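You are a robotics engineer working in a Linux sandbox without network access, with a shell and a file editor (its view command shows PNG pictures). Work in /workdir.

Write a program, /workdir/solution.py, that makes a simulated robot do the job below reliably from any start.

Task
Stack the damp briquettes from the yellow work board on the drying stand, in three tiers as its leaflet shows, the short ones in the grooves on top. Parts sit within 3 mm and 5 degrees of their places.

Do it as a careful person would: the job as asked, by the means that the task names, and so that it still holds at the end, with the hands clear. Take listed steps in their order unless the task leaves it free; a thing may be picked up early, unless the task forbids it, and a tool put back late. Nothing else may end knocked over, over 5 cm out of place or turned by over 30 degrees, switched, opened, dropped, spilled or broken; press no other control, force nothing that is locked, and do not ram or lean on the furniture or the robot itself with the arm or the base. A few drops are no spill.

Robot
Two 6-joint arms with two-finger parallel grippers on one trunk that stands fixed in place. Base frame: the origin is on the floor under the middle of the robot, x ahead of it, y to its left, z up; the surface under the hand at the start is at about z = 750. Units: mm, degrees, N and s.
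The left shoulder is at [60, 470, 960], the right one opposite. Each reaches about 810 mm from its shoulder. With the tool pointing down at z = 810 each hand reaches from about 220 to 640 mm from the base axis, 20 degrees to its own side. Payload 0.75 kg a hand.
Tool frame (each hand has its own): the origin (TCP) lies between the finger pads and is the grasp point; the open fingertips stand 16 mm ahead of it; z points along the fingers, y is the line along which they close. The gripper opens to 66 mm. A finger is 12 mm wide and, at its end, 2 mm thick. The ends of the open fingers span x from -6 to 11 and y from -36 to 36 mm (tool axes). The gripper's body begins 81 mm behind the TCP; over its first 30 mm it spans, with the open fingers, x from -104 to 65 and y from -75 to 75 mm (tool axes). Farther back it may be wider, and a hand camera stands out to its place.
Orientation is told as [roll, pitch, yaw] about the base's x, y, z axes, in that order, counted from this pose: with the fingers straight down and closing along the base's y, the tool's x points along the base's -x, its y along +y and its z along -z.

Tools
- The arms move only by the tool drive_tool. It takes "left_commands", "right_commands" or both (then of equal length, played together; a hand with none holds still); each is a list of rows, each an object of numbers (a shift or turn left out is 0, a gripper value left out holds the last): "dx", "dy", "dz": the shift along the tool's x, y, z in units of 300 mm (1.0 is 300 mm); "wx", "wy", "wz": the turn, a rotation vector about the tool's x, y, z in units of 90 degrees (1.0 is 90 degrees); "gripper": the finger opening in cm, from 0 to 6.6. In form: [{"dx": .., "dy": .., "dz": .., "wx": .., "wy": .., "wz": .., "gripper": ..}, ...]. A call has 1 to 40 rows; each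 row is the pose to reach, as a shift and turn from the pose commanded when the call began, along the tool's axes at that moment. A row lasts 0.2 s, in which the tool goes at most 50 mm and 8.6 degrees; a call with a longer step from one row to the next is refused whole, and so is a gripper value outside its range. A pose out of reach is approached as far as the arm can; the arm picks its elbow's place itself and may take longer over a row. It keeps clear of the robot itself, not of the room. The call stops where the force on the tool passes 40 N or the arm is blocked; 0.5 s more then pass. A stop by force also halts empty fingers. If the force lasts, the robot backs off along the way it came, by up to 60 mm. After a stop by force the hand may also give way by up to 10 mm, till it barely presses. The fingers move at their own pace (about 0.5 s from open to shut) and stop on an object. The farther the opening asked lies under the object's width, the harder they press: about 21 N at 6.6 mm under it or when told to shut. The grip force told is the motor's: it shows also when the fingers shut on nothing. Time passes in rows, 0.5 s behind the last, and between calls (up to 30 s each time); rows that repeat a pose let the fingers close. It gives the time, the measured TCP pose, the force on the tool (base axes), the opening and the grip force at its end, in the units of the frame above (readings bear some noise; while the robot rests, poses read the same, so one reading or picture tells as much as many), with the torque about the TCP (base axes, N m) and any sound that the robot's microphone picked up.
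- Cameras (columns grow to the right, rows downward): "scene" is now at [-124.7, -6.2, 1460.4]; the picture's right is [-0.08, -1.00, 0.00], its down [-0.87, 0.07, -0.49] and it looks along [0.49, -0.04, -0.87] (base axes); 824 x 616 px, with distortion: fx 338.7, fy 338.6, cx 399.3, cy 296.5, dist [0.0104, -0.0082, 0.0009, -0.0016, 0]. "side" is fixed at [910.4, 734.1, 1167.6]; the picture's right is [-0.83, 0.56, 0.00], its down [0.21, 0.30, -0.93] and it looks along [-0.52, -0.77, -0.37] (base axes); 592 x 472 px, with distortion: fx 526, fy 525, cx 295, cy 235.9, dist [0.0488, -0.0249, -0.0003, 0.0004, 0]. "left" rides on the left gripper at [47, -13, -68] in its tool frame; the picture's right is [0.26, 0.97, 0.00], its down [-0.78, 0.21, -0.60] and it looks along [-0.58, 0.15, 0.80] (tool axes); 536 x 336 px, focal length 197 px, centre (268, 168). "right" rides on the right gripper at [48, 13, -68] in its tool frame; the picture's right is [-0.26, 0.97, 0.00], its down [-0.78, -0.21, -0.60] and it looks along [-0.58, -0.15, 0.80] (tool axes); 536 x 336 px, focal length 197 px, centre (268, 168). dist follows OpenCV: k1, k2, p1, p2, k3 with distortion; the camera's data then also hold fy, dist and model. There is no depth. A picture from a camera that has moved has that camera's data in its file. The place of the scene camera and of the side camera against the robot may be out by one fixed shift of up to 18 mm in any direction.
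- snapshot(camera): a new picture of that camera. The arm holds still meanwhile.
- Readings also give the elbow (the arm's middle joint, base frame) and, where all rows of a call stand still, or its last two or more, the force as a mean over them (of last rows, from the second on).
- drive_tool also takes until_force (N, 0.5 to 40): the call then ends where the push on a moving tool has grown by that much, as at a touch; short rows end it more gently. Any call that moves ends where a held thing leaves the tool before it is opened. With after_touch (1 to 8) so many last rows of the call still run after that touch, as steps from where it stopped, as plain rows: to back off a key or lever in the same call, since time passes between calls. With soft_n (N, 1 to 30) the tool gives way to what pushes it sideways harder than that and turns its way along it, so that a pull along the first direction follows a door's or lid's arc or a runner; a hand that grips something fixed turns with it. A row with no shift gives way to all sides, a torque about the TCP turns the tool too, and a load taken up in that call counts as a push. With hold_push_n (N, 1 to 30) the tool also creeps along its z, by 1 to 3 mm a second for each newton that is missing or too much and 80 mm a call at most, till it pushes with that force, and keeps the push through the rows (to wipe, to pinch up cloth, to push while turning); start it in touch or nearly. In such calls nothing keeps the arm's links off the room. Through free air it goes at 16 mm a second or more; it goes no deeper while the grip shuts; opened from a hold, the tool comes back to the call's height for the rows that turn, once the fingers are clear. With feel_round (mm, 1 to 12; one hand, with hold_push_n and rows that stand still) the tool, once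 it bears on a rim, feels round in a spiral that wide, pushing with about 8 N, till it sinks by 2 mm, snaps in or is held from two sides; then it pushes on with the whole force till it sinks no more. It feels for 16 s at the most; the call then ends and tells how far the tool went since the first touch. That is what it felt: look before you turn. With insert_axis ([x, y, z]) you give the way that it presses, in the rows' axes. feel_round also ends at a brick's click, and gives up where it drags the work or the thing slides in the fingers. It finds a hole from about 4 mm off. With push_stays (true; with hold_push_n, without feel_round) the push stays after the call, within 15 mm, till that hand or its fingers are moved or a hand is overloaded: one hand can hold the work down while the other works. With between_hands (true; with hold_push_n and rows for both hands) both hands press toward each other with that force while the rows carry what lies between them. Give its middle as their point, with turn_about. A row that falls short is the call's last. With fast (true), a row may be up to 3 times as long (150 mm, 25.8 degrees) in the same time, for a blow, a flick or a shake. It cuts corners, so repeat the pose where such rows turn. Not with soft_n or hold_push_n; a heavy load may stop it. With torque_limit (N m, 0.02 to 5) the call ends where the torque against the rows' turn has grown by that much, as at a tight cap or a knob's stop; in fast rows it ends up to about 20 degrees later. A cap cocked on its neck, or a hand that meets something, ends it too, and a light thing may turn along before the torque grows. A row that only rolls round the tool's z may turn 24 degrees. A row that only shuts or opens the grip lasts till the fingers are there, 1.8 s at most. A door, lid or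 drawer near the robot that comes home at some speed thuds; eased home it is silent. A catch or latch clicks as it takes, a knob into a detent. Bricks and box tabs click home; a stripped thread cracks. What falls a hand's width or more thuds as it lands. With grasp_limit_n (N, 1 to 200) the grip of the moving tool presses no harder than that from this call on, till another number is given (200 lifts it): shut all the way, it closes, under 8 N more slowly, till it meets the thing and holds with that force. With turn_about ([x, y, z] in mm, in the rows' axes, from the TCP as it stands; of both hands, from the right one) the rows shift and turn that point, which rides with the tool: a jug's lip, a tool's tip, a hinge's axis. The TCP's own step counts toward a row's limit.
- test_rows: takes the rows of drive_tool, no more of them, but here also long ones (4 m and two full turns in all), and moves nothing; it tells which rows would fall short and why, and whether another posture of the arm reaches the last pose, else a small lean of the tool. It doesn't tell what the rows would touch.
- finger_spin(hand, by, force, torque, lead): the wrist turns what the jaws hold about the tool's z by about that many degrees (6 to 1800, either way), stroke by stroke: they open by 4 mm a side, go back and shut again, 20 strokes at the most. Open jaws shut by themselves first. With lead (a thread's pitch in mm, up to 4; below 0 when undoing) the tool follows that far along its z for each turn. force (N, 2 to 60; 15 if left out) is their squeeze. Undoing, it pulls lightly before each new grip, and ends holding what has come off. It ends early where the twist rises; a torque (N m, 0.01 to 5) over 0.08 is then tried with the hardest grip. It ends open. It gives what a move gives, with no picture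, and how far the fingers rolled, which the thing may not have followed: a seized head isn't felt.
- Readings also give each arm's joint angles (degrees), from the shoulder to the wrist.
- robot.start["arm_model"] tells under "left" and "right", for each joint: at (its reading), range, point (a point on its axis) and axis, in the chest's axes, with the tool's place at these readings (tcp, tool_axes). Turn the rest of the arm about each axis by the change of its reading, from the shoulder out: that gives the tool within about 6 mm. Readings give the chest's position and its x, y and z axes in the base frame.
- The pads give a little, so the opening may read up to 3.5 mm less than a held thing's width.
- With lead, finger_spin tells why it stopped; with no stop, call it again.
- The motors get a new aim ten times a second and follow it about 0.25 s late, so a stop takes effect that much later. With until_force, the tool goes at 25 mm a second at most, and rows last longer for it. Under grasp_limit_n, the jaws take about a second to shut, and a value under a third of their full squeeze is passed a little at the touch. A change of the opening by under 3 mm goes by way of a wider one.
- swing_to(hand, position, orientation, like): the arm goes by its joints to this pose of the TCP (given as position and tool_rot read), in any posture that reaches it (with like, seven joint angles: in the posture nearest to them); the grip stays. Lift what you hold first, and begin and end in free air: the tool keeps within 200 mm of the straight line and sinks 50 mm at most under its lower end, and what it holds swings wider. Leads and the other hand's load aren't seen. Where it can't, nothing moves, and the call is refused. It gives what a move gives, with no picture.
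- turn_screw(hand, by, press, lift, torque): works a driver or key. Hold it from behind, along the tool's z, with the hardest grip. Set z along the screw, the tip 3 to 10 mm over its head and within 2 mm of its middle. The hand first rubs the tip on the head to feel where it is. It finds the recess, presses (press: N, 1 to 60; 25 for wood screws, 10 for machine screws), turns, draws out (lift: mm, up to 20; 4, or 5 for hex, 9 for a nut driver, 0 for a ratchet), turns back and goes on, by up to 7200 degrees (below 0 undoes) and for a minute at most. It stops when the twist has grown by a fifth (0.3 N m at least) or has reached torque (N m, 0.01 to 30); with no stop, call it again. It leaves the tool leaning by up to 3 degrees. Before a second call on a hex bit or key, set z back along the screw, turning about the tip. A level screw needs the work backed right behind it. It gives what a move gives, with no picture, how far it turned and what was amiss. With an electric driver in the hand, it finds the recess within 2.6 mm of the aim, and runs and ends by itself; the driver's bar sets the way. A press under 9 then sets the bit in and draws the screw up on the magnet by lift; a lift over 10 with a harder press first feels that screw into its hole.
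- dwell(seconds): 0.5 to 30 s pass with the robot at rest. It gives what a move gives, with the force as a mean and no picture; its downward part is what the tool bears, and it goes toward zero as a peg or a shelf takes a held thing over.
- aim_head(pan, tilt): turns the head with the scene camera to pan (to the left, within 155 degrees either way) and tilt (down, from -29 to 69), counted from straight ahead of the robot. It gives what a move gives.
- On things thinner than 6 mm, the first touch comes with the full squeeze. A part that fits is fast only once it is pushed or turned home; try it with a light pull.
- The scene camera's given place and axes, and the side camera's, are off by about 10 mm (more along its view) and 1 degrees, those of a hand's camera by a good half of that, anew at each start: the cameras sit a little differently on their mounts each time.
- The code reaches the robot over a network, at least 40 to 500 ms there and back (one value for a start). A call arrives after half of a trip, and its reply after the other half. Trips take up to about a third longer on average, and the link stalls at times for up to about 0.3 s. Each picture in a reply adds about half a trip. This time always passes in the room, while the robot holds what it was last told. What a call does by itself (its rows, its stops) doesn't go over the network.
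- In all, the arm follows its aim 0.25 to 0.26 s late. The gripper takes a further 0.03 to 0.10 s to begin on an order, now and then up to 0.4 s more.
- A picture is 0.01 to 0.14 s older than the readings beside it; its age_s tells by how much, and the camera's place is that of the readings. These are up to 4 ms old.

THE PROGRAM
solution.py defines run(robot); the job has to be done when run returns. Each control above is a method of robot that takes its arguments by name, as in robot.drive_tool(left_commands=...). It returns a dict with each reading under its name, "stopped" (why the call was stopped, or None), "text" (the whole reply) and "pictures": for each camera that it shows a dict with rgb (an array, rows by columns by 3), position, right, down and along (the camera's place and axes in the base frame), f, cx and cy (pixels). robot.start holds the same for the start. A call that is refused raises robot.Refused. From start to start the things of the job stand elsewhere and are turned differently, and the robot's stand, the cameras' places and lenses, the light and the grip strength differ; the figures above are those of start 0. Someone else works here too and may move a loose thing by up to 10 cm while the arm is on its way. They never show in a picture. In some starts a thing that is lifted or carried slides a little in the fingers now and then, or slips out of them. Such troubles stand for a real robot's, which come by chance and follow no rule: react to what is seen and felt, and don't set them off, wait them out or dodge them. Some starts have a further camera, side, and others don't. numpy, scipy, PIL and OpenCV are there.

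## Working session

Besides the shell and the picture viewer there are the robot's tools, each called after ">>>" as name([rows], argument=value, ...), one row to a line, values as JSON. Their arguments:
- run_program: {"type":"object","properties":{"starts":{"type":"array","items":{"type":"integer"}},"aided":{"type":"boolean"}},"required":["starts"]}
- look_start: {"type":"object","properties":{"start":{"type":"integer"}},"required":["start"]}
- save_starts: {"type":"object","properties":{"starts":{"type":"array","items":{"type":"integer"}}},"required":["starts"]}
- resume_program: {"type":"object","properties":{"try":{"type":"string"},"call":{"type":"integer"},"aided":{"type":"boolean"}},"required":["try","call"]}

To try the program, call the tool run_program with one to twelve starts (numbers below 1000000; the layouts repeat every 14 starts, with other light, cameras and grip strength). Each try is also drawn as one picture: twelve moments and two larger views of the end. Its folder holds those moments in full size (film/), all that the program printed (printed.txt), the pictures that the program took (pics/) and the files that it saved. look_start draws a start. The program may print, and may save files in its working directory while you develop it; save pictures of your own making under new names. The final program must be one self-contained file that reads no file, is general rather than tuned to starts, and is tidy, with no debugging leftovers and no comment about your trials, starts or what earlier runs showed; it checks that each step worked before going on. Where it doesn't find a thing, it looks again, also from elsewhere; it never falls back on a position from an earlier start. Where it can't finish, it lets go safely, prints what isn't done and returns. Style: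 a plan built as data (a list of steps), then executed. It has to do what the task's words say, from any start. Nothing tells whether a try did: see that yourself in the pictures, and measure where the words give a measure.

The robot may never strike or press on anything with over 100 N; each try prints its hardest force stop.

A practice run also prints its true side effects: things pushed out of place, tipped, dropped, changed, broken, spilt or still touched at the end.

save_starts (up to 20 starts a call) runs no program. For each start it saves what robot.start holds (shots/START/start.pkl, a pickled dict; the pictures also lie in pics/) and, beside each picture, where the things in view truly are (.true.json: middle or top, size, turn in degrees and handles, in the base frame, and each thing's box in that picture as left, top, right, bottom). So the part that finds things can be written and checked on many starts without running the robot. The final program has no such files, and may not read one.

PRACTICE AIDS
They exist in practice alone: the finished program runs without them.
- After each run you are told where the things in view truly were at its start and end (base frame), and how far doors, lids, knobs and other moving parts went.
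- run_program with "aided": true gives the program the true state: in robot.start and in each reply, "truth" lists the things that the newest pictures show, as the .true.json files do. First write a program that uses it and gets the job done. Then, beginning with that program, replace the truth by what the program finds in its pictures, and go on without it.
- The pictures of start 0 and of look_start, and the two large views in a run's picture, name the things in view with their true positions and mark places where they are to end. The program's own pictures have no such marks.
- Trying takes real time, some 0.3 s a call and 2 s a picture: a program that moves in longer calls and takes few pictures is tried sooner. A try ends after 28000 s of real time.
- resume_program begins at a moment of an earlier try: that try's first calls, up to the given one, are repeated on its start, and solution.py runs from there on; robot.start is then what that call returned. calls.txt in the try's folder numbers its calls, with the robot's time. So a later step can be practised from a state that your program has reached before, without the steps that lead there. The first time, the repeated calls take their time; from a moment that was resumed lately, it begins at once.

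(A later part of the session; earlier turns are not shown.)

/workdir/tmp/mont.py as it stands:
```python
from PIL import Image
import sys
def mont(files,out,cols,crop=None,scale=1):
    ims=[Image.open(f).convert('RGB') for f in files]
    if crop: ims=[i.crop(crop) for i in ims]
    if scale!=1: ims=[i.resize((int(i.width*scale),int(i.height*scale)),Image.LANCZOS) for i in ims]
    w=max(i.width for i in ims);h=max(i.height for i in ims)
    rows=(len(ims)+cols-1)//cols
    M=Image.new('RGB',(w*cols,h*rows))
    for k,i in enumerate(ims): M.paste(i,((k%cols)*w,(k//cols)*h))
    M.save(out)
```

View /workdir/tmp/m1.png

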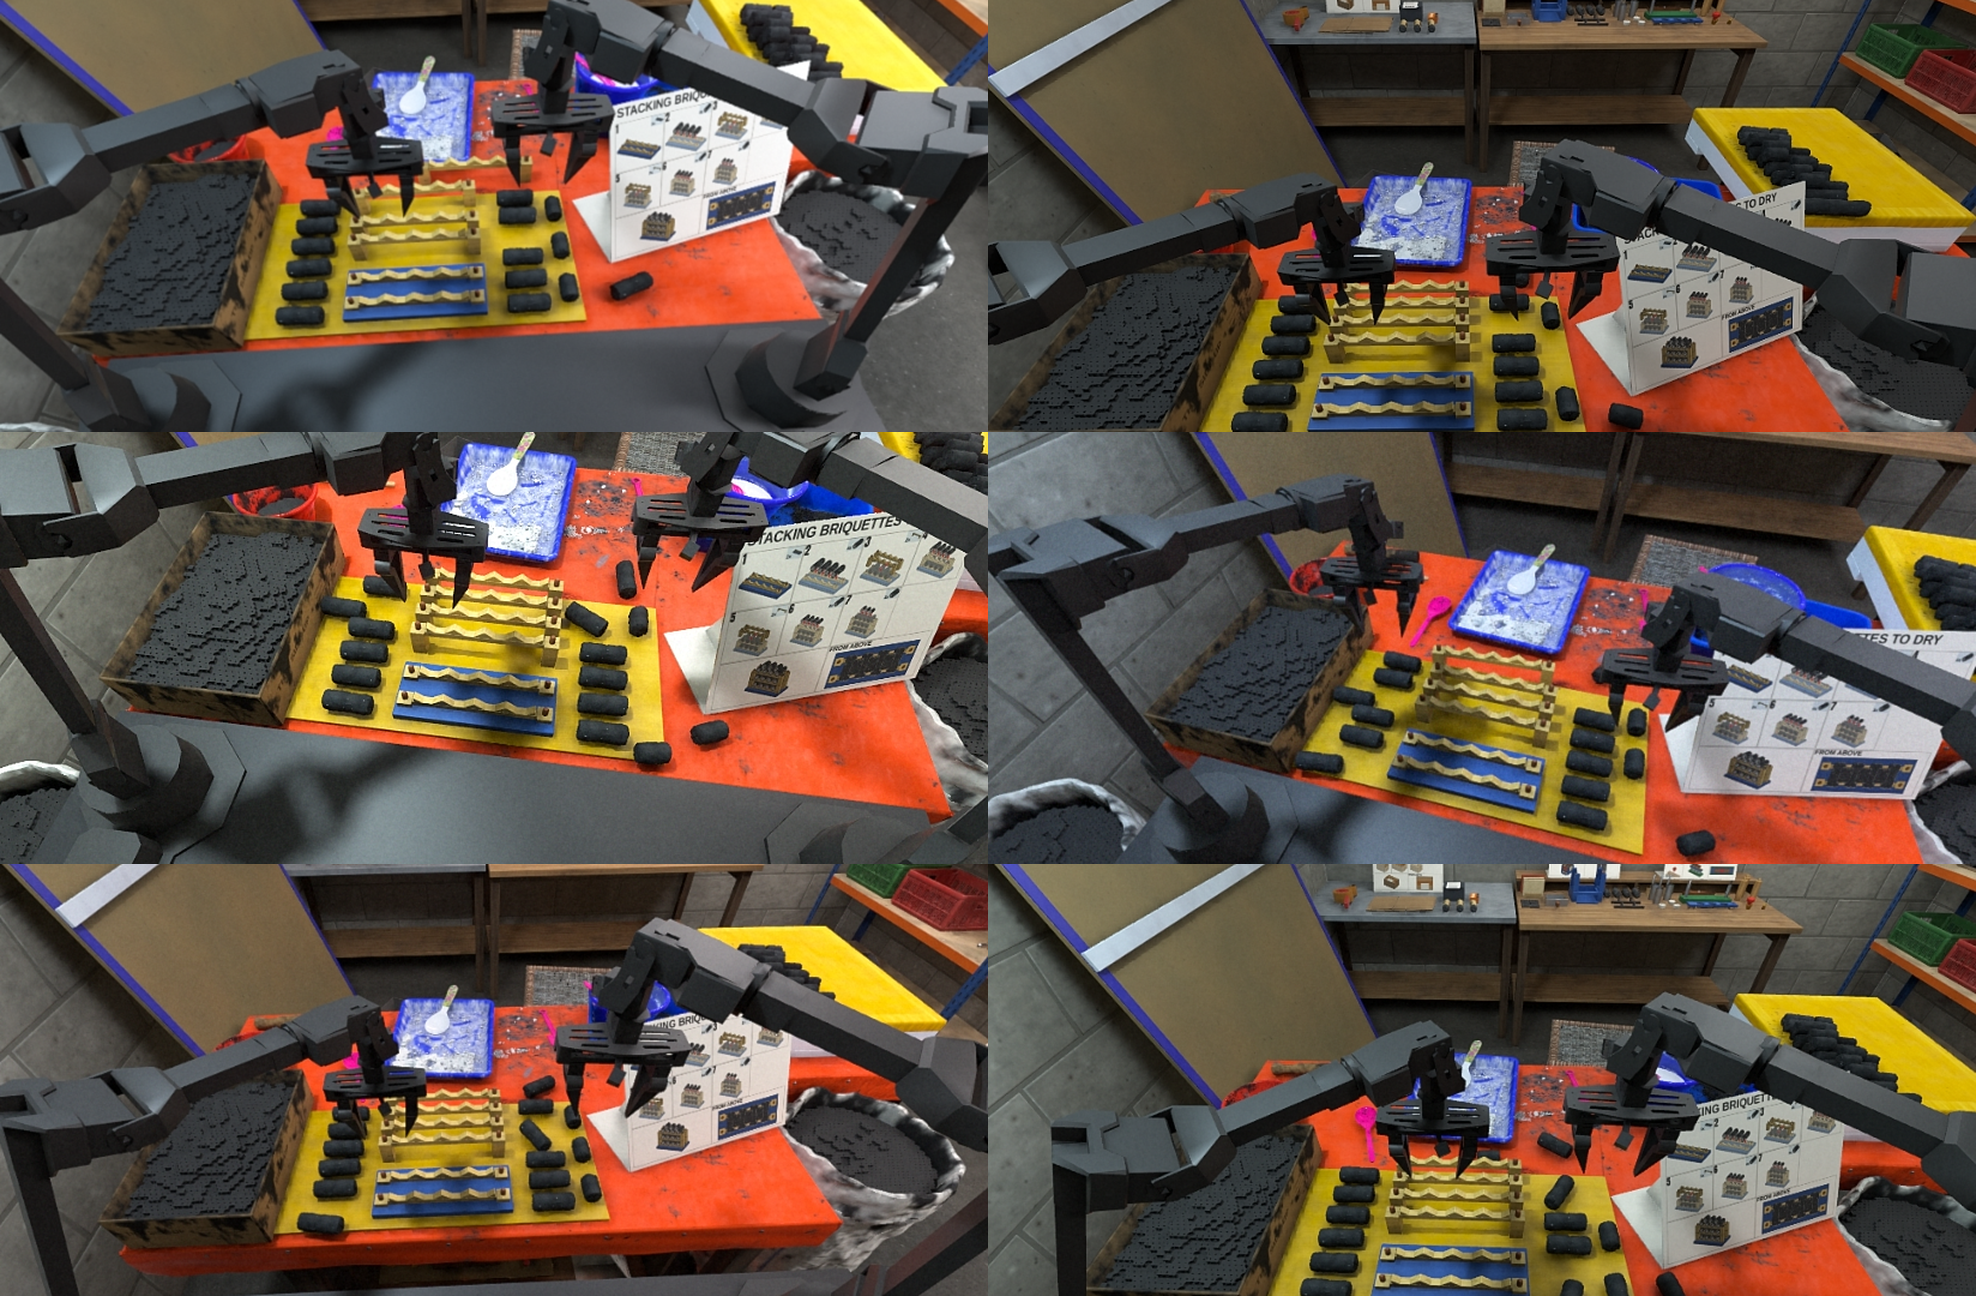

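View /workdir/tmp/m2.png

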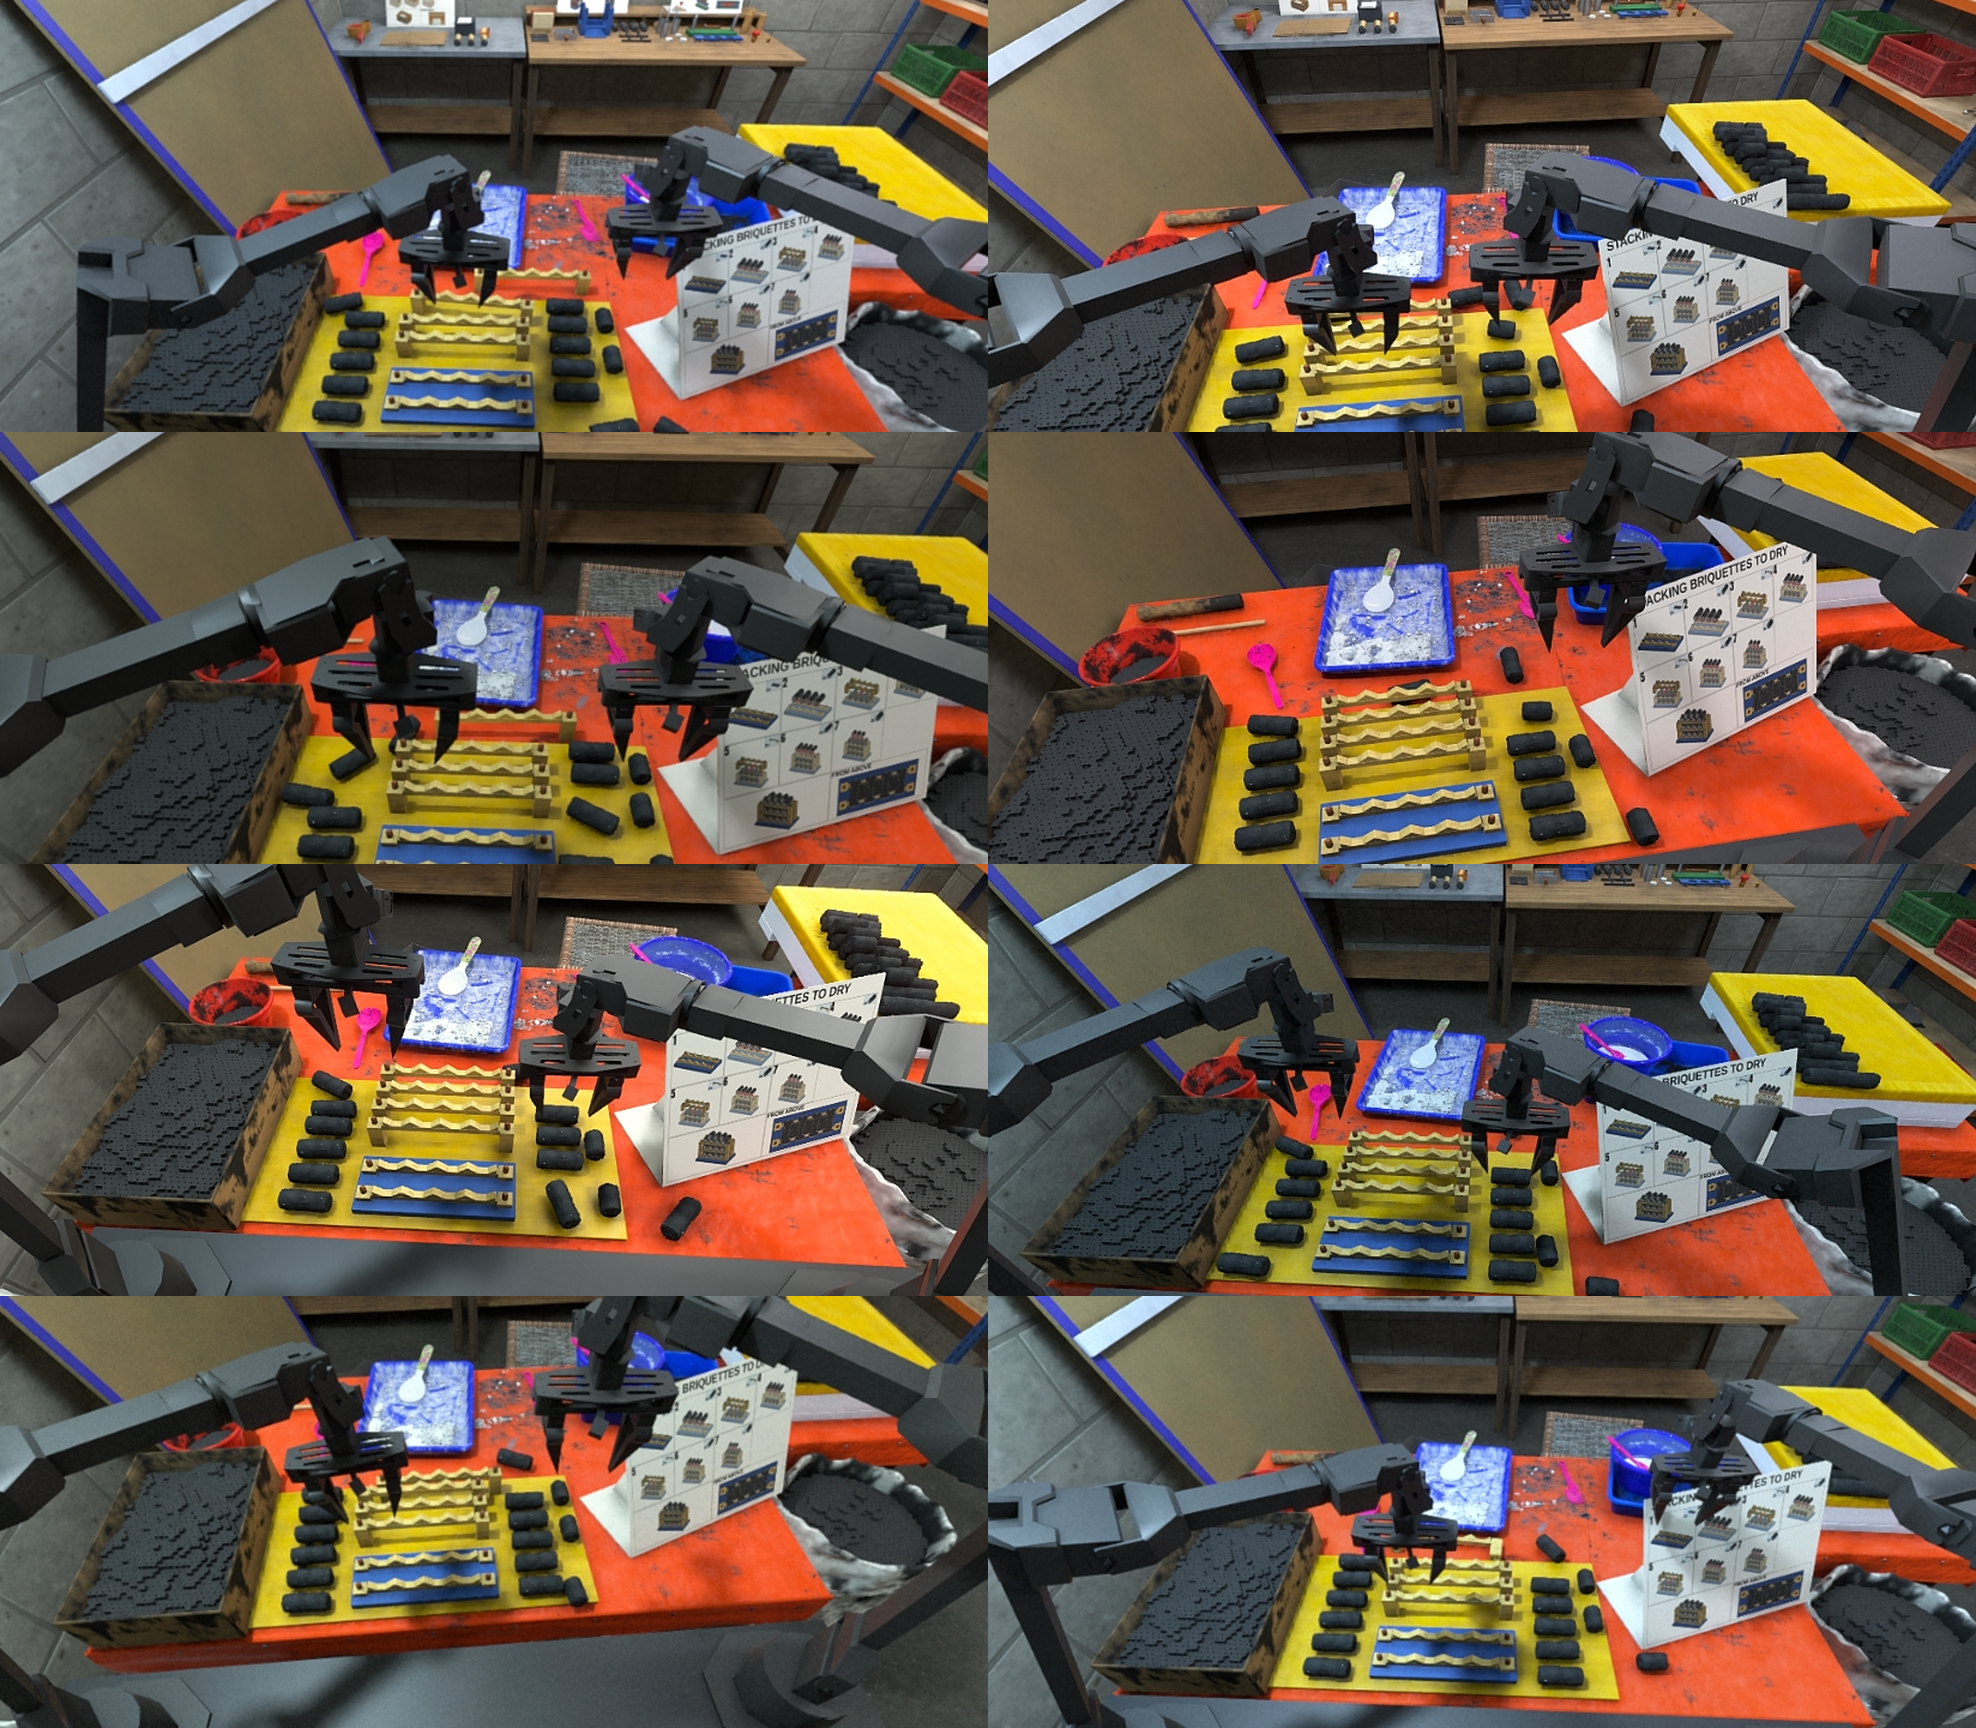

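View /workdir/tmp/m3.png

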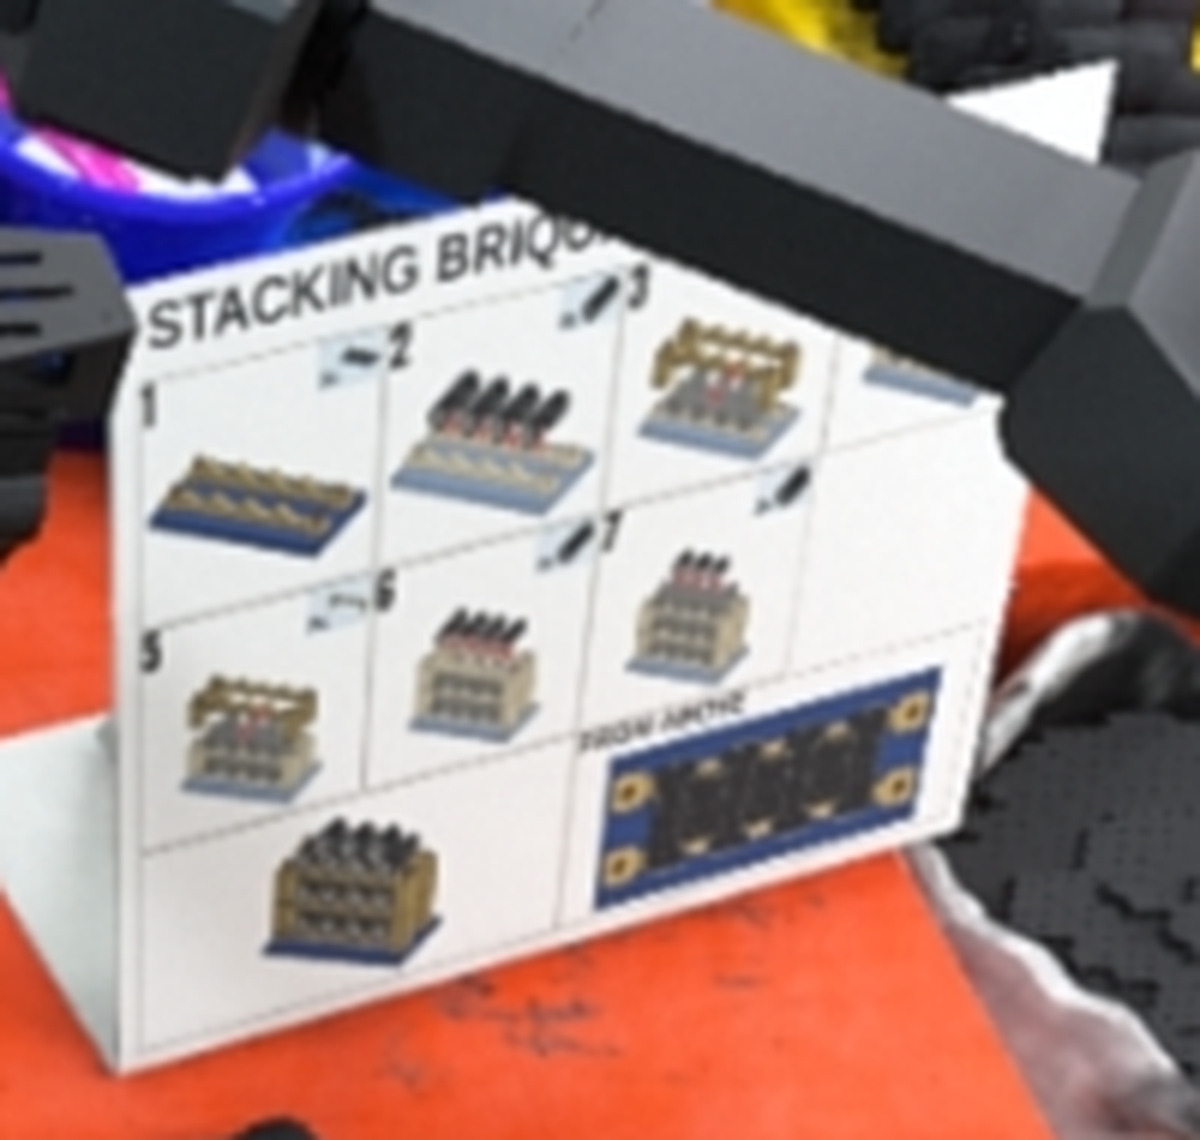

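```bash
cd /workdir; python3 -c "
import json
for i in range(6,14):
    T={}
    for c in ['scene','left','right','side']:
        try: d=json.load(open(f'shots/{i}/pics/000_{c}.true.json'))
        except: continue
        for t in d['things']: T[(t['name'],tuple(t['centre']))]=t
    print(i, len(T))
    print('  '+'; '.join(f'{k[0][:5]} {k[1][0]:.0f},{k[1][1]:.0f},{k[1][2]:.0f} y{T[k][\"yaw\"]:.0f}' for k in sorted(T)))
"; python3 -c "
import pickle
for i in range(14):
    d=pickle.load(open(f'shots/{i}/start.pkl','rb'))
    s=d['pictures']['scene']
    print(i,d['left_position'],d['right_position'],d['head pan, tilt'],s['position'],s['f'],s['rgb'].shape,list(d['pictures']), d['pictures']['left']['f'],d['pictures']['left']['rgb'].shape, d['chest position'])
"
```

```text
6 16
  long  253,-218,776 y-76; long  274,279,776 y-92; long  330,-161,776 y92; long  330,279,776 y90; long  386,-161,776 y-91; long  386,279,776 y-88; long  442,-161,776 y-89; long  442,279,776 y-91; long  498,-161,776 y88; long  498,279,776 y91; long  546,339,776 y112; long  554,-161,776 y-90; notch 423,59,794 y-90; notch 470,59,794 y-90; notch 532,47,794 y84; notch 627,-89,785 y90
7 16
  long  274,-111,776 y-90; long  274,329,776 y-92; long  330,-111,776 y92; long  330,329,776 y90; long  386,-111,776 y-91; long  386,329,776 y-88; long  442,-111,776 y-89; long  442,329,776 y-91; long  513,341,776 y103; long  610,213,767 y92; long  622,-166,772 y6; long  629,-65,767 y-79; notch 423,109,794 y-90; notch 470,109,794 y-90; notch 517,109,794 y-90; notch 564,109,794 y-90
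8 16
  long  265,-359,767 y75; long  274,-161,776 y-90; long  274,279,776 y-92; long  310,-126,776 y-92; long  330,279,776 y90; long  386,279,776 y-88; long  407,-147,776 y59; long  428,335,776 y-100; long  498,-161,776 y88; long  511,276,776 y136; long  554,-161,776 y-90; long  579,191,776 y165; notch 423,59,794 y-90; notch 470,59,794 y-90; notch 517,59,794 y-90; notch 611,0,785 y-88
9 16
  long  245,261,776 y86; long  274,-211,776 y-90; long  330,-211,776 y92; long  330,229,776 y90; long  386,-211,776 y-91; long  386,229,776 y-88; long  442,-211,776 y-89; long  442,229,776 y-91; long  498,229,776 y91; long  561,238,776 y76; long  615,-14,767 y-80; long  658,-224,767 y-2; notch 423,9,794 y-90; notch 470,9,794 y-90; notch 517,9,794 y-90; notch 564,9,794 y-90
10 16
  long  274,329,776 y-92; long  280,-314,767 y-40; long  292,-112,776 y-162; long  330,329,776 y90; long  386,-111,776 y-91; long  386,329,776 y-88; long  442,-111,776 y-89; long  442,329,776 y-91; long  485,329,776 y-87; long  498,-111,776 y88; long  552,349,776 y62; long  670,-163,767 y65; notch 423,109,794 y-90; notch 470,109,794 y-90; notch 517,109,794 y-90; notch 564,109,794 y-90
11 16
  long  262,420,776 y-94; long  274,-61,776 y-90; long  330,-61,776 y92; long  330,379,776 y90; long  386,-61,776 y-91; long  386,379,776 y-88; long  442,-61,776 y-89; long  442,379,776 y-91; long  498,-61,776 y88; long  498,379,776 y91; long  556,424,776 y-114; long  679,-72,767 y166; notch 423,159,794 y-90; notch 470,159,794 y-90; notch 517,159,794 y-90; notch 564,159,794 y-90
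12 16
  long  324,-161,776 y-90; long  324,279,776 y-92; long  380,-161,776 y92; long  380,279,776 y90; long  436,-161,776 y-91; long  436,279,776 y-88; long  492,-161,776 y-89; long  492,279,776 y-91; long  548,-161,776 y88; long  548,279,776 y91; long  604,279,776 y-92; long  692,-159,767 y-117; notch 473,59,794 y-90; notch 520,59,794 y-90; notch 567,59,794 y-90; notch 599,19,794 y-89
13 16
  long  274,-161,776 y-90; long  274,279,776 y-92; long  330,-161,776 y92; long  330,279,776 y90; long  386,-161,776 y-91; long  386,279,776 y-88; long  442,-161,776 y-89; long  442,279,776 y-91; long  498,-161,776 y88; long  498,279,776 y91; long  554,279,776 y-92; long  621,-174,772 y-151; notch 423,59,794 y-90; notch 470,59,794 y-90; notch 517,59,794 y-90; notch 637,77,763 y-95
0 [327.7, 130.9, 997.0] [333.5, -114.5, 1043.8] [-4.3, 60.4] [-124.7   -6.2 1460.4] 338.7 (616, 824, 3) ['scene', 'right', 'left', 'side'] 197.0 (336, 536, 3) [0.1, -0.1, 960.0]
1 [387.1, 154.0, 974.7] [331.9, -120.2, 1041.2] [-0.6, 46.8] [-1.0460e+02 -1.0000e+00  1.4824e+03] 384.7 (616, 824, 3) ['scene', 'right', 'left', 'side'] 197.0 (336, 536, 3) [-0.0, 0.1, 960.1]
2 [330.5, 123.6, 995.5] [398.8, -199.2, 1002.0] [8.5, 61.8] [-127.7   11.9 1458.3] 378.3 (616, 824, 3) ['scene', 'right', 'left', 'side'] 197.0 (336, 536, 3) [0.0, -0.1, 960.0]
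3 [404.5, 326.6, 1002.6] [338.0, -96.7, 974.3] [15.3, 52.0] [-114.9   25.1 1473.3] 363.7 (616, 824, 3) ['scene', 'right', 'left', 'side'] 197.0 (336, 536, 3) [0.0, 0.1, 960.1]
4 [394.1, 136.2, 974.8] [303.5, -181.4, 1095.9] [-2.3, 49.9] [-108.6   -3.9 1476.9] 364.6 (616, 824, 3) ['scene', 'right', 'left', 'side'] 197.0 (336, 536, 3) [-0.0, -0.0, 960.2]
5 [344.1, 77.8, 1019.8] [314.3, -160.7, 1070.8] [1.6, 46.3] [-103.9    2.8 1483.3] 365.9 (616, 824, 3) ['scene', 'right', 'left', 'side'] 197.0 (336, 536, 3) [0.0, -0.1, 960.0]
6 [346.9, 60.9, 1014.2] [397.8, -238.5, 1028.0] [2.5, 47.2] [-105.2    4.5 1481.6] 353.7 (616, 824, 3) ['scene', 'right', 'left', 'side'] 197.0 (336, 536, 3) [-0.1, -0.0, 960.2]
7 [335.5, 107.3, 974.7] [331.0, -121.3, 1021.8] [-5.6, 44.4] [-102.   -10.3 1486.7] 397.2 (616, 824, 3) ['scene', 'right', 'left', 'side'] 197.0 (336, 536, 3) [-0.1, 0.0, 960.0]
8 [264.8, 116.5, 1080.6] [314.8, -160.0, 1039.4] [2.3, 45.5] [-103.     4.3 1484.7] 425.9 (616, 824, 3) ['scene', 'right', 'left', 'side'] 197.0 (336, 536, 3) [-0.1, -0.1, 960.0]
9 [377.4, 645.5, 1030.2] [353.9, -222.2, 1076.0] [-9.5, 49.5] [-109.3  -16.3 1477.6] 425.1 (616, 824, 3) ['scene', 'right', 'left', 'side'] 197.0 (336, 536, 3) [-0.1, 0.2, 960.1]
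10 [310.0, 171.2, 1095.7] [338.2, -97.5, 974.5] [3.5, 55.1] [-116.2    5.5 1468.4] 386.1 (616, 824, 3) ['scene', 'right', 'left', 'side'] 197.0 (336, 536, 3) [0.1, -0.2, 959.9]
11 [372.7, 249.3, 1056.5] [349.1, -43.1, 973.4] [1.8, 47.5] [-105.4    3.1 1481.1] 363.0 (616, 824, 3) ['scene', 'right', 'left', 'side'] 197.0 (336, 536, 3) [0.1, -0.0, 959.9]
12 [332.2, 120.3, 1001.8] [302.8, -182.2, 1092.4] [-5.2, 57.7] [-120.5   -8.  1464.2] 358.1 (616, 824, 3) ['scene', 'right', 'left', 'side'] 197.0 (336, 536, 3) [-0.0, 0.1, 960.1]
13 [335.7, 107.2, 974.1] [464.0, -342.9, 1007.7] [2.2, 52.0] [-111.6    3.6 1473.4] 343.6 (616, 824, 3) ['scene', 'right', 'left', 'side'] 197.0 (336, 536, 3) [-0.0, -0.1, 960.0]
```

>>> look_start(start=9)

```text
clock: 0.0
left_position: [377.4, 645.5, 1030.2]
left_tool_rot: [-0.6, 1.5, 0.2]
left_wrist_force: [0.9, -0.4, -0.1]
left_wrist_torque: [-0.05, 0.01, 0.03]
left_gripper_width: 66.0
left_finger_force: 0.0
left_joint angles: [-28.8, 1.9, 0.0, 93.4, -0.2, 86.3, -28.7]
left_elbow: [121.1, 503.9, 1258.3]
right_position: [353.9, -222.2, 1076.0]
right_tool_rot: [-0.6, 0.6, 0.2]
right_wrist_force: [0.3, 0.2, -1.1]
right_wrist_torque: [0.03, 0.0, -0.01]
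right_gripper_width: 66.0
right_finger_force: 0.0
right_joint angles: [40.2, 5.5, 0.0, 80.1, 0.0, 95.3, 39.9]
right_elbow: [127.1, -412.9, 1253.0]
chest position: [-0.1, 0.2, 960.1]
chest axes: [[1.0, 0.0, 0.0], [0.0, 1.0, 0.0], [0.0, 0.0, 1.0]]
head pan, tilt: [-9.5, 49.5]
pictures: runs/002_start9/pics/000_scene.png, runs/002_start9/pics/000_right.png, runs/002_start9/pics/000_left.png, runs/002_start9/pics/000_side.png
```

```bash
cd /workdir/tmp; python3 -c "
from mont import *
mont(['../runs/002_start9/pics/000_scene.png','../shots/13/pics/000_side.png','../shots/13/pics/000_left.png','../shots/7/pics/000_left.png','../shots/7/pics/000_right.png','../shots/12/pics/000_left.png'],'m1.png',2,scale=1.15)
"
```

```text
(no output)
```

View /workdir/tmp/m1.png

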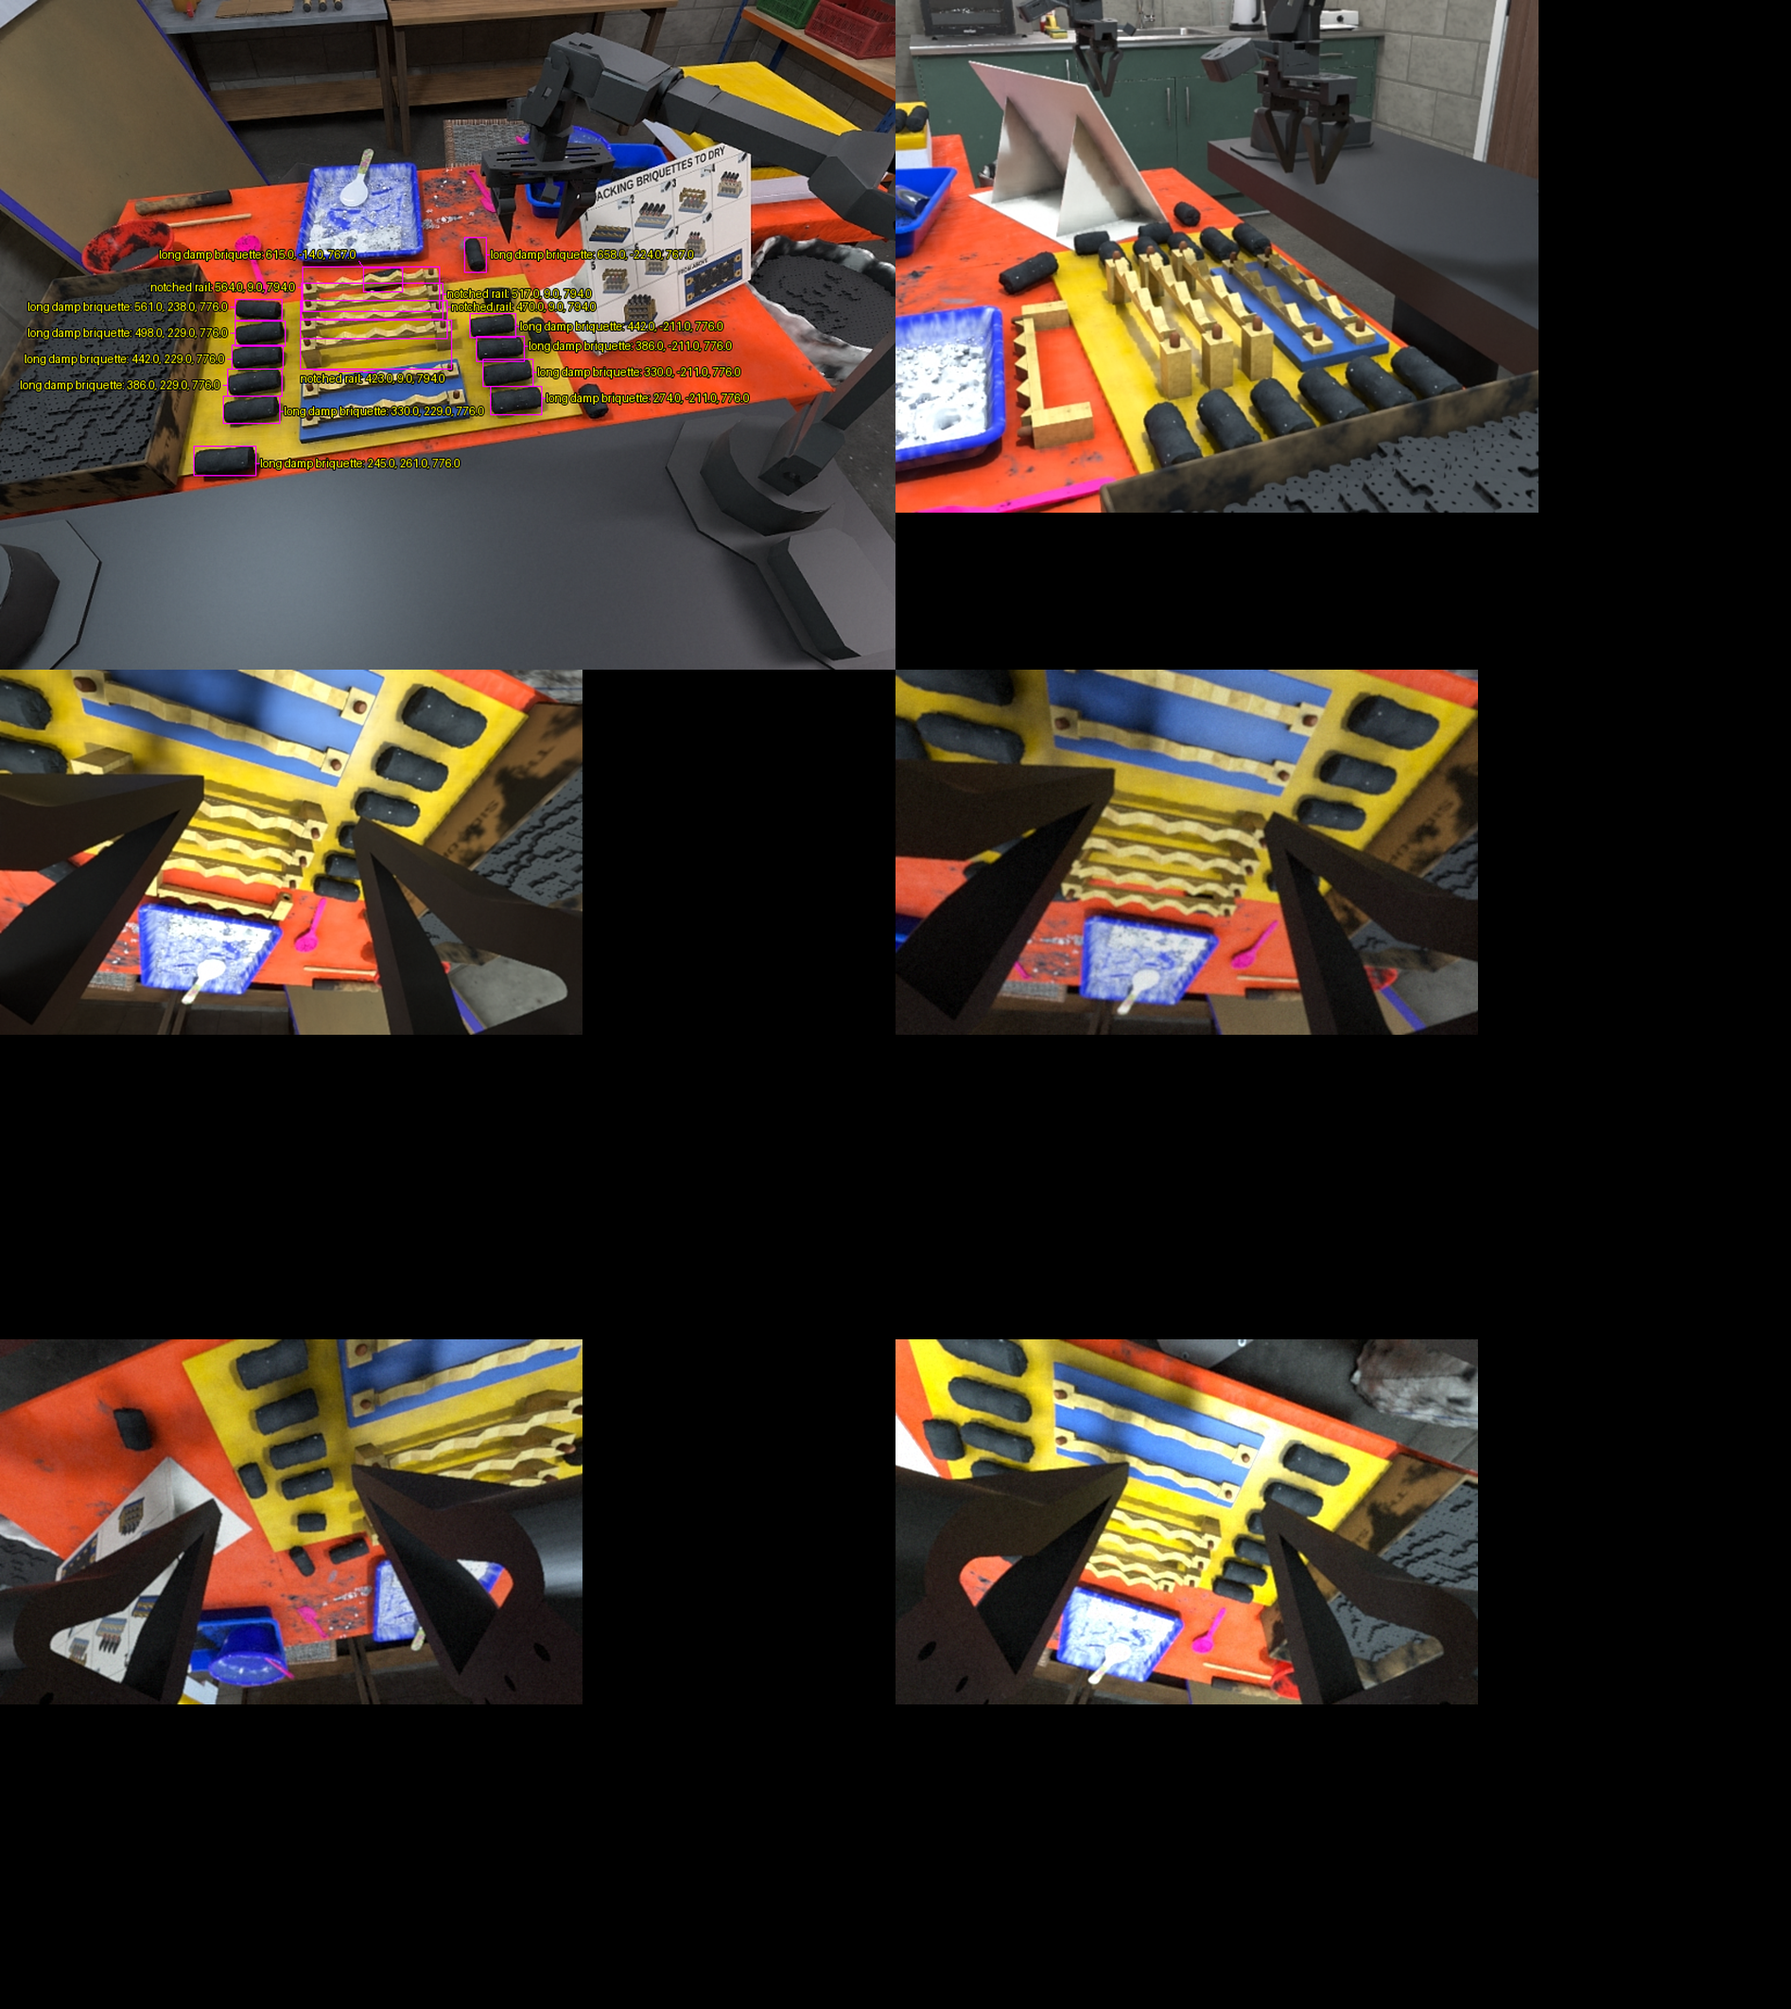

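```bash
cd /workdir
cat > tmp/base.py <<'E'
import numpy as np, pickle, time
from scipy.spatial.transform import Rotation as Rot
R0=np.diag([-1.,1.,-1.])
def rpy2R(r): return Rot.from_euler('xyz',r,degrees=True).as_matrix()@R0
def R2rpy(R): return Rot.from_matrix(R@R0.T).as_euler('xyz',degrees=True)
LOG=[]
class Dev:
    def __init__(s,robot):
        s.r=robot; s.last=robot.start
        s.cmd={h:(np.array(s.last[h+'_position'],float),rpy2R(s.last[h+'_tool_rot'])) for h in('left','right')}
    def meas(s,h): return np.array(s.last[h+'_position'],float),rpy2R(s.last[h+'_tool_rot'])
    def rec(s,tag,rep):
        s.last=rep
        LOG.append((tag,{k:v for k,v in rep.items()},{h:(s.cmd[h][0].copy(),s.cmd[h][1].copy()) for h in s.cmd}))
        return rep
    def go(s,h,p,R=None,g=None,step=40,hold=0,**kw):
        p0,Ra=s.cmd[h]; p=np.array(p,float)
        if R is None: R=Ra
        R=np.array(R,float)
        if R.shape==(3,): R=rpy2R(R)
        d=Ra.T@(p-p0); w=Rot.from_matrix(Ra.T@R).as_rotvec(degrees=True)
        n=int(max(1,np.ceil(np.linalg.norm(d)/step),np.ceil(np.linalg.norm(w)/8)))
        rows=[]
        for i in list(range(1,n+1))+[n]*hold:
            t=i/n
            row=dict(zip(('dx','dy','dz','wx','wy','wz'),[float(v) for v in list(d*t/300)+list(w*t/90)]))
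            if g is not None: row['gripper']=g/10
            rows.append(row)
        rep=s.r.drive_tool(**{h+'_commands':rows},**kw)
        s.cmd[h]=(p,R); s.rec('go',rep)
        m,Rm=s.meas(h)
        print(h,'cmd',p.round(1),R2rpy(R).round(1),'err',(m-p).round(1),Rot.from_matrix(Rm@R.T).as_rotvec(degrees=True).round(1),'F',rep[h+'_wrist_force'],'w',rep[h+'_gripper_width'],rep[h+'_finger_force'],'t',rep['clock'],rep['stopped'],list(rep['pictures']))
        return rep
    def snap(s,c,tag=''):
        rep=s.r.snapshot(camera=c)
        LOG.append(('snap '+c+' '+tag,dict(rep),dict(s.cmd))); return rep
    def save(s): pickle.dump(LOG,open('log.pkl','wb'))
E
cat tmp/base.py > solution.py; cat >> solution.py <<'E'
def run(robot):
    d=Dev(robot)
    try:
        r=d.go('left',[330,400,1050],[0,0,0]); print(r['text']); print(r.keys())
        r=d.go('right',[250,-400,1100],[0,0,0])
        r=robot.aim_head(pan=5,tilt=52); print(r['text'])
        r=d.snap('scene'); print(r['text'], r.keys())
        # leaflet with right camera
        d.go('right',[300,-300,1000],[0,0,-35]); d.snap('right')
        d.go('right',[300,-330,900],[0,-35,-35]); d.snap('right')
        d.go('right',[330,-350,880],[0,-45,-35]); d.snap('right')
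        d.go('right',[250,-400,1100],[0,0,0])
        # stand with left camera
        d.go('left',[330,109,950],[0,0,0]); d.snap('left')
        d.go('left',[330,109,880],[0,0,0]); d.snap('left')
        d.go('left',[330,109,880],[0,0,0],g=0); d.snap('left')
        d.go('left',[330,200,850],[0,0,0],g=35); d.snap('left')
        d.go('left',[330,200,850],[0,0,-90],g=66); d.snap('left')
        d.go('left',[330,109,900],[0,0,-90]); d.snap('left')
        d.go('left',[450,109,900],[0,0,-90]); d.snap('left')
        d.go('left',[450,220,880],[0,0,-90]); d.snap('left')
        d.go('left',[450,220,880],[0,0,0]); d.snap('left')
        d.snap('side');d.snap('scene')
    finally:
        d.save()
E
```

```text
(no output)
```

>>> run_program(starts=[0], aided=true)

```text
start 0: the program ran to its end; ended at 41 s after 31 calls; force stops 0; side effects: none; picture: runs/003_start0/film.png
truly, at the start (base frame, mm): long damp briquette middle [274.0, 329.0, 776.0], turned -92.0 degrees; long damp briquette middle [330.0, 329.0, 776.0], turned 90.0 degrees; long damp briquette middle [386.0, 329.0, 776.0], turned -88.0 degrees; long damp briquette middle [442.0, 329.0, 776.0], turned -91.0 degrees; notched rail middle [423.0, 109.0, 794.0], turned -90.0 degrees; notched rail middle [470.0, 109.0, 794.0], turned -90.0 degrees; long damp briquette middle [498.0, 329.0, 776.0], turned 91.0 degrees; long damp briquette middle [554.0, 329.0, 776.0], turned -92.0 degrees; long damp briquette middle [274.0, -111.0, 776.0], turned -90.0 degrees; long damp briquette middle [330.0, -111.0, 776.0], turned 92.0 degrees; notched rail middle [557.0, 113.0, 794.0], turned -88.0 degrees; notched rail middle [641.0, -24.0, 785.0], turned -91.0 degrees; long damp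 briquette middle [386.0, -111.0, 776.0], turned -91.0 degrees; long damp briquette middle [305.0, -321.0, 767.0], turned -68.0 degrees; long damp briquette middle [498.0, -111.0, 776.0], turned 88.0 degrees; long damp briquette middle [554.0, -111.0, 776.0], turned -90.0 degrees
truly, at the end (base frame, mm): long damp briquette middle [274.0, 329.0, 776.0], turned -92.0 degrees; long damp briquette middle [330.0, 329.0, 776.0], turned 90.0 degrees; long damp briquette middle [386.0, 329.0, 776.0], turned -88.0 degrees; long damp briquette middle [442.0, 329.0, 776.0], turned -91.0 degrees; notched rail middle [423.0, 109.0, 794.0], turned -90.0 degrees; notched rail middle [470.0, 109.0, 794.0], turned -90.0 degrees; long damp briquette middle [498.0, 329.0, 776.0], turned 91.0 degrees; long damp briquette middle [554.0, 329.0, 776.0], turned -92.0 degrees; long damp briquette middle [274.0, -111.0, 776.0], turned -90.0 degrees; long damp briquette middle [330.0, -111.0, 776.0], turned 92.0 degrees; notched rail middle [557.0, 113.0, 794.0], turned -88.0 degrees; notched rail middle [641.0, -24.0, 785.0], turned -91.0 degrees; long damp briquette middle [386.0, -111.0, 776.0], turned -91.0 degrees; long damp briquette middle [305.0, -321.0, 767.0], turned -68.0 degrees; long damp briquette middle [498.0, -111.0, 776.0], turned 88.0 degrees; long damp briquette middle [554.0, -111.0, 776.0], turned -90.0 degrees
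400. 1100.] [0. 0. 0.] err [1.7 0.8 1. ] [ 0.6 -0.4 -0.1] F [2.5, 0.6, 2.4] w 66.1 0.0 t 4.7 None []
clock: 6.2
left_position: [330.9, 399.9, 1048.9]
left_tool_rot: [-0.5, 0.4, -0.1]
left_wrist_force: [3.2, -1.8, 1.7]
left_wrist_torque: [0.02, 0.01, 0.0]
left_gripper_width: 66.1
left_finger_force: 0.1
left_joint angles: [14.0, -14.8, 0.0, 107.9, 0.6, 87.1, 13.9]
left_elbow: [42.2, 475.0, 1264.9]
right_position: [251.2, -399.5, 1100.6]
right_tool_rot: [0.6, -0.3, -0.1]
right_wrist_force: [3.8, 1.3, 2.3]
right_wrist_torque: [-0.03, -0.11, -0.02]
right_gripper_width: 66.1
right_finger_force: 0.1
right_joint angles: [19.8, -29.1, 0.0, 109.6, 0.5, 99.0, 19.9]
right_elbow: [-27.8, -502.0, 1251.0]
chest position: [0.1, -0.1, 960.0]
chest axes: [[1.0, 0.0, 0.0], [0.0, 1.0, 0.0], [0.0, 0.0, 1.0]]
head pan, tilt: [4.9, 52.0]
taken dict_keys(['stopped', 'text', 'taken', 'truth', 'pictures'])
right cmd [ 300. -300. 1000.] [  0.   0. -35.] err [-0.1 -1.3  0.2] [0.5 0.2 0.1] F [-1.3, -1.7, 0.2] w 66.1 0.0 t 8.8 None []
right cmd [ 300. -330.  900.] [ -0. -35. -35.] err [2.1 2.6 3.7] [ 1.3 -0.4 -0.8] F [0.9, 0.6, 3.1] w 66.1 0.1 t 11.2 None []
right cmd [ 330. -350.  880.] [ -0. -45. -35.] err [0.3 5.1 4.9] [ 1.3 -0.5 -0.1] F [0.0, 1.7, 2.8] w 66.1 0.1 t 13.0 None []
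right cmd [ 250. -400. 1100.] [0. 0. 0.] err [-1.7 -0.4 -2.3] [ 0.3 -0.2  0. ] F [-2.6, -0.8, -3.2] w 66.1 0.1 t 16.2 None []
left cmd [330. 109. 950.] [0. 0. 0.] err [-1.4 -0.3  1.3] [-0.2  0.  -0.3] F [-3.2, 3.7, -0.8] w 66.1 0.2 t 18.6 None []
left cmd [330. 109. 880.] [0. 0. 0.] err [-0.1 -1.5  7. ] [-0.5 -0.2 -0.1] F [1.1, -0.1, 1.2] w 66.1 0.0 t 20.6 None []
left cmd [330. 109. 880.] [0. 0. 0.] err [ 0.  -1.5  5.4] [-0.5 -0.3 -0.1] F [0.9, -0.8, 1.4] w 0.0 16.8 t 22.6 None []
left cmd [330. 200. 850.] [0. 0. 0.] err [ 0.4 -2.5 -4.2] [ 0.3  0.4 -0. ] F [3.7, -3.7, -2.0] w 34.9 0.0 t 24.5 None []
left cmd [330. 200. 850.] [  0.   0. -90.] err [-0.4 -0.4 -3.8] [0.3 0.4 0.3] F [2.3, -1.6, -2.3] w 66.1 0.1 t 28.8 None []
left cmd [330. 109. 900.] [  0.   0. -90.] err [-3.6  1.7  0.7] [-0.  -0.1 -0.1] F [-3.5, 3.6, 0.1] w 66.1 0.1 t 30.8 None []
left cmd [450. 109. 900.] [  0.   0. -90.] err [0.4 2.3 1.7] [-0.2 -0.   0.3] F [-4.7, 4.5, -0.2] w 66.1 0.0 t 32.9 None []
left cmd [450. 220. 880.] [  0.   0. -90.] err [ 1.1 -1.1 -7.3] [0.3 1.  0.1] F [5.4, -4.4, -2.1] w 66.1 0.1 t 35.0 None []
left cmd [450. 220. 880.] [0. 0. 0.] err [-0.3 -0.8 -7.2] [ 0.2  1.  -0.2] F [3.0, -1.5, -2.3] w 66.1 0.1 t 38.8 None []
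```

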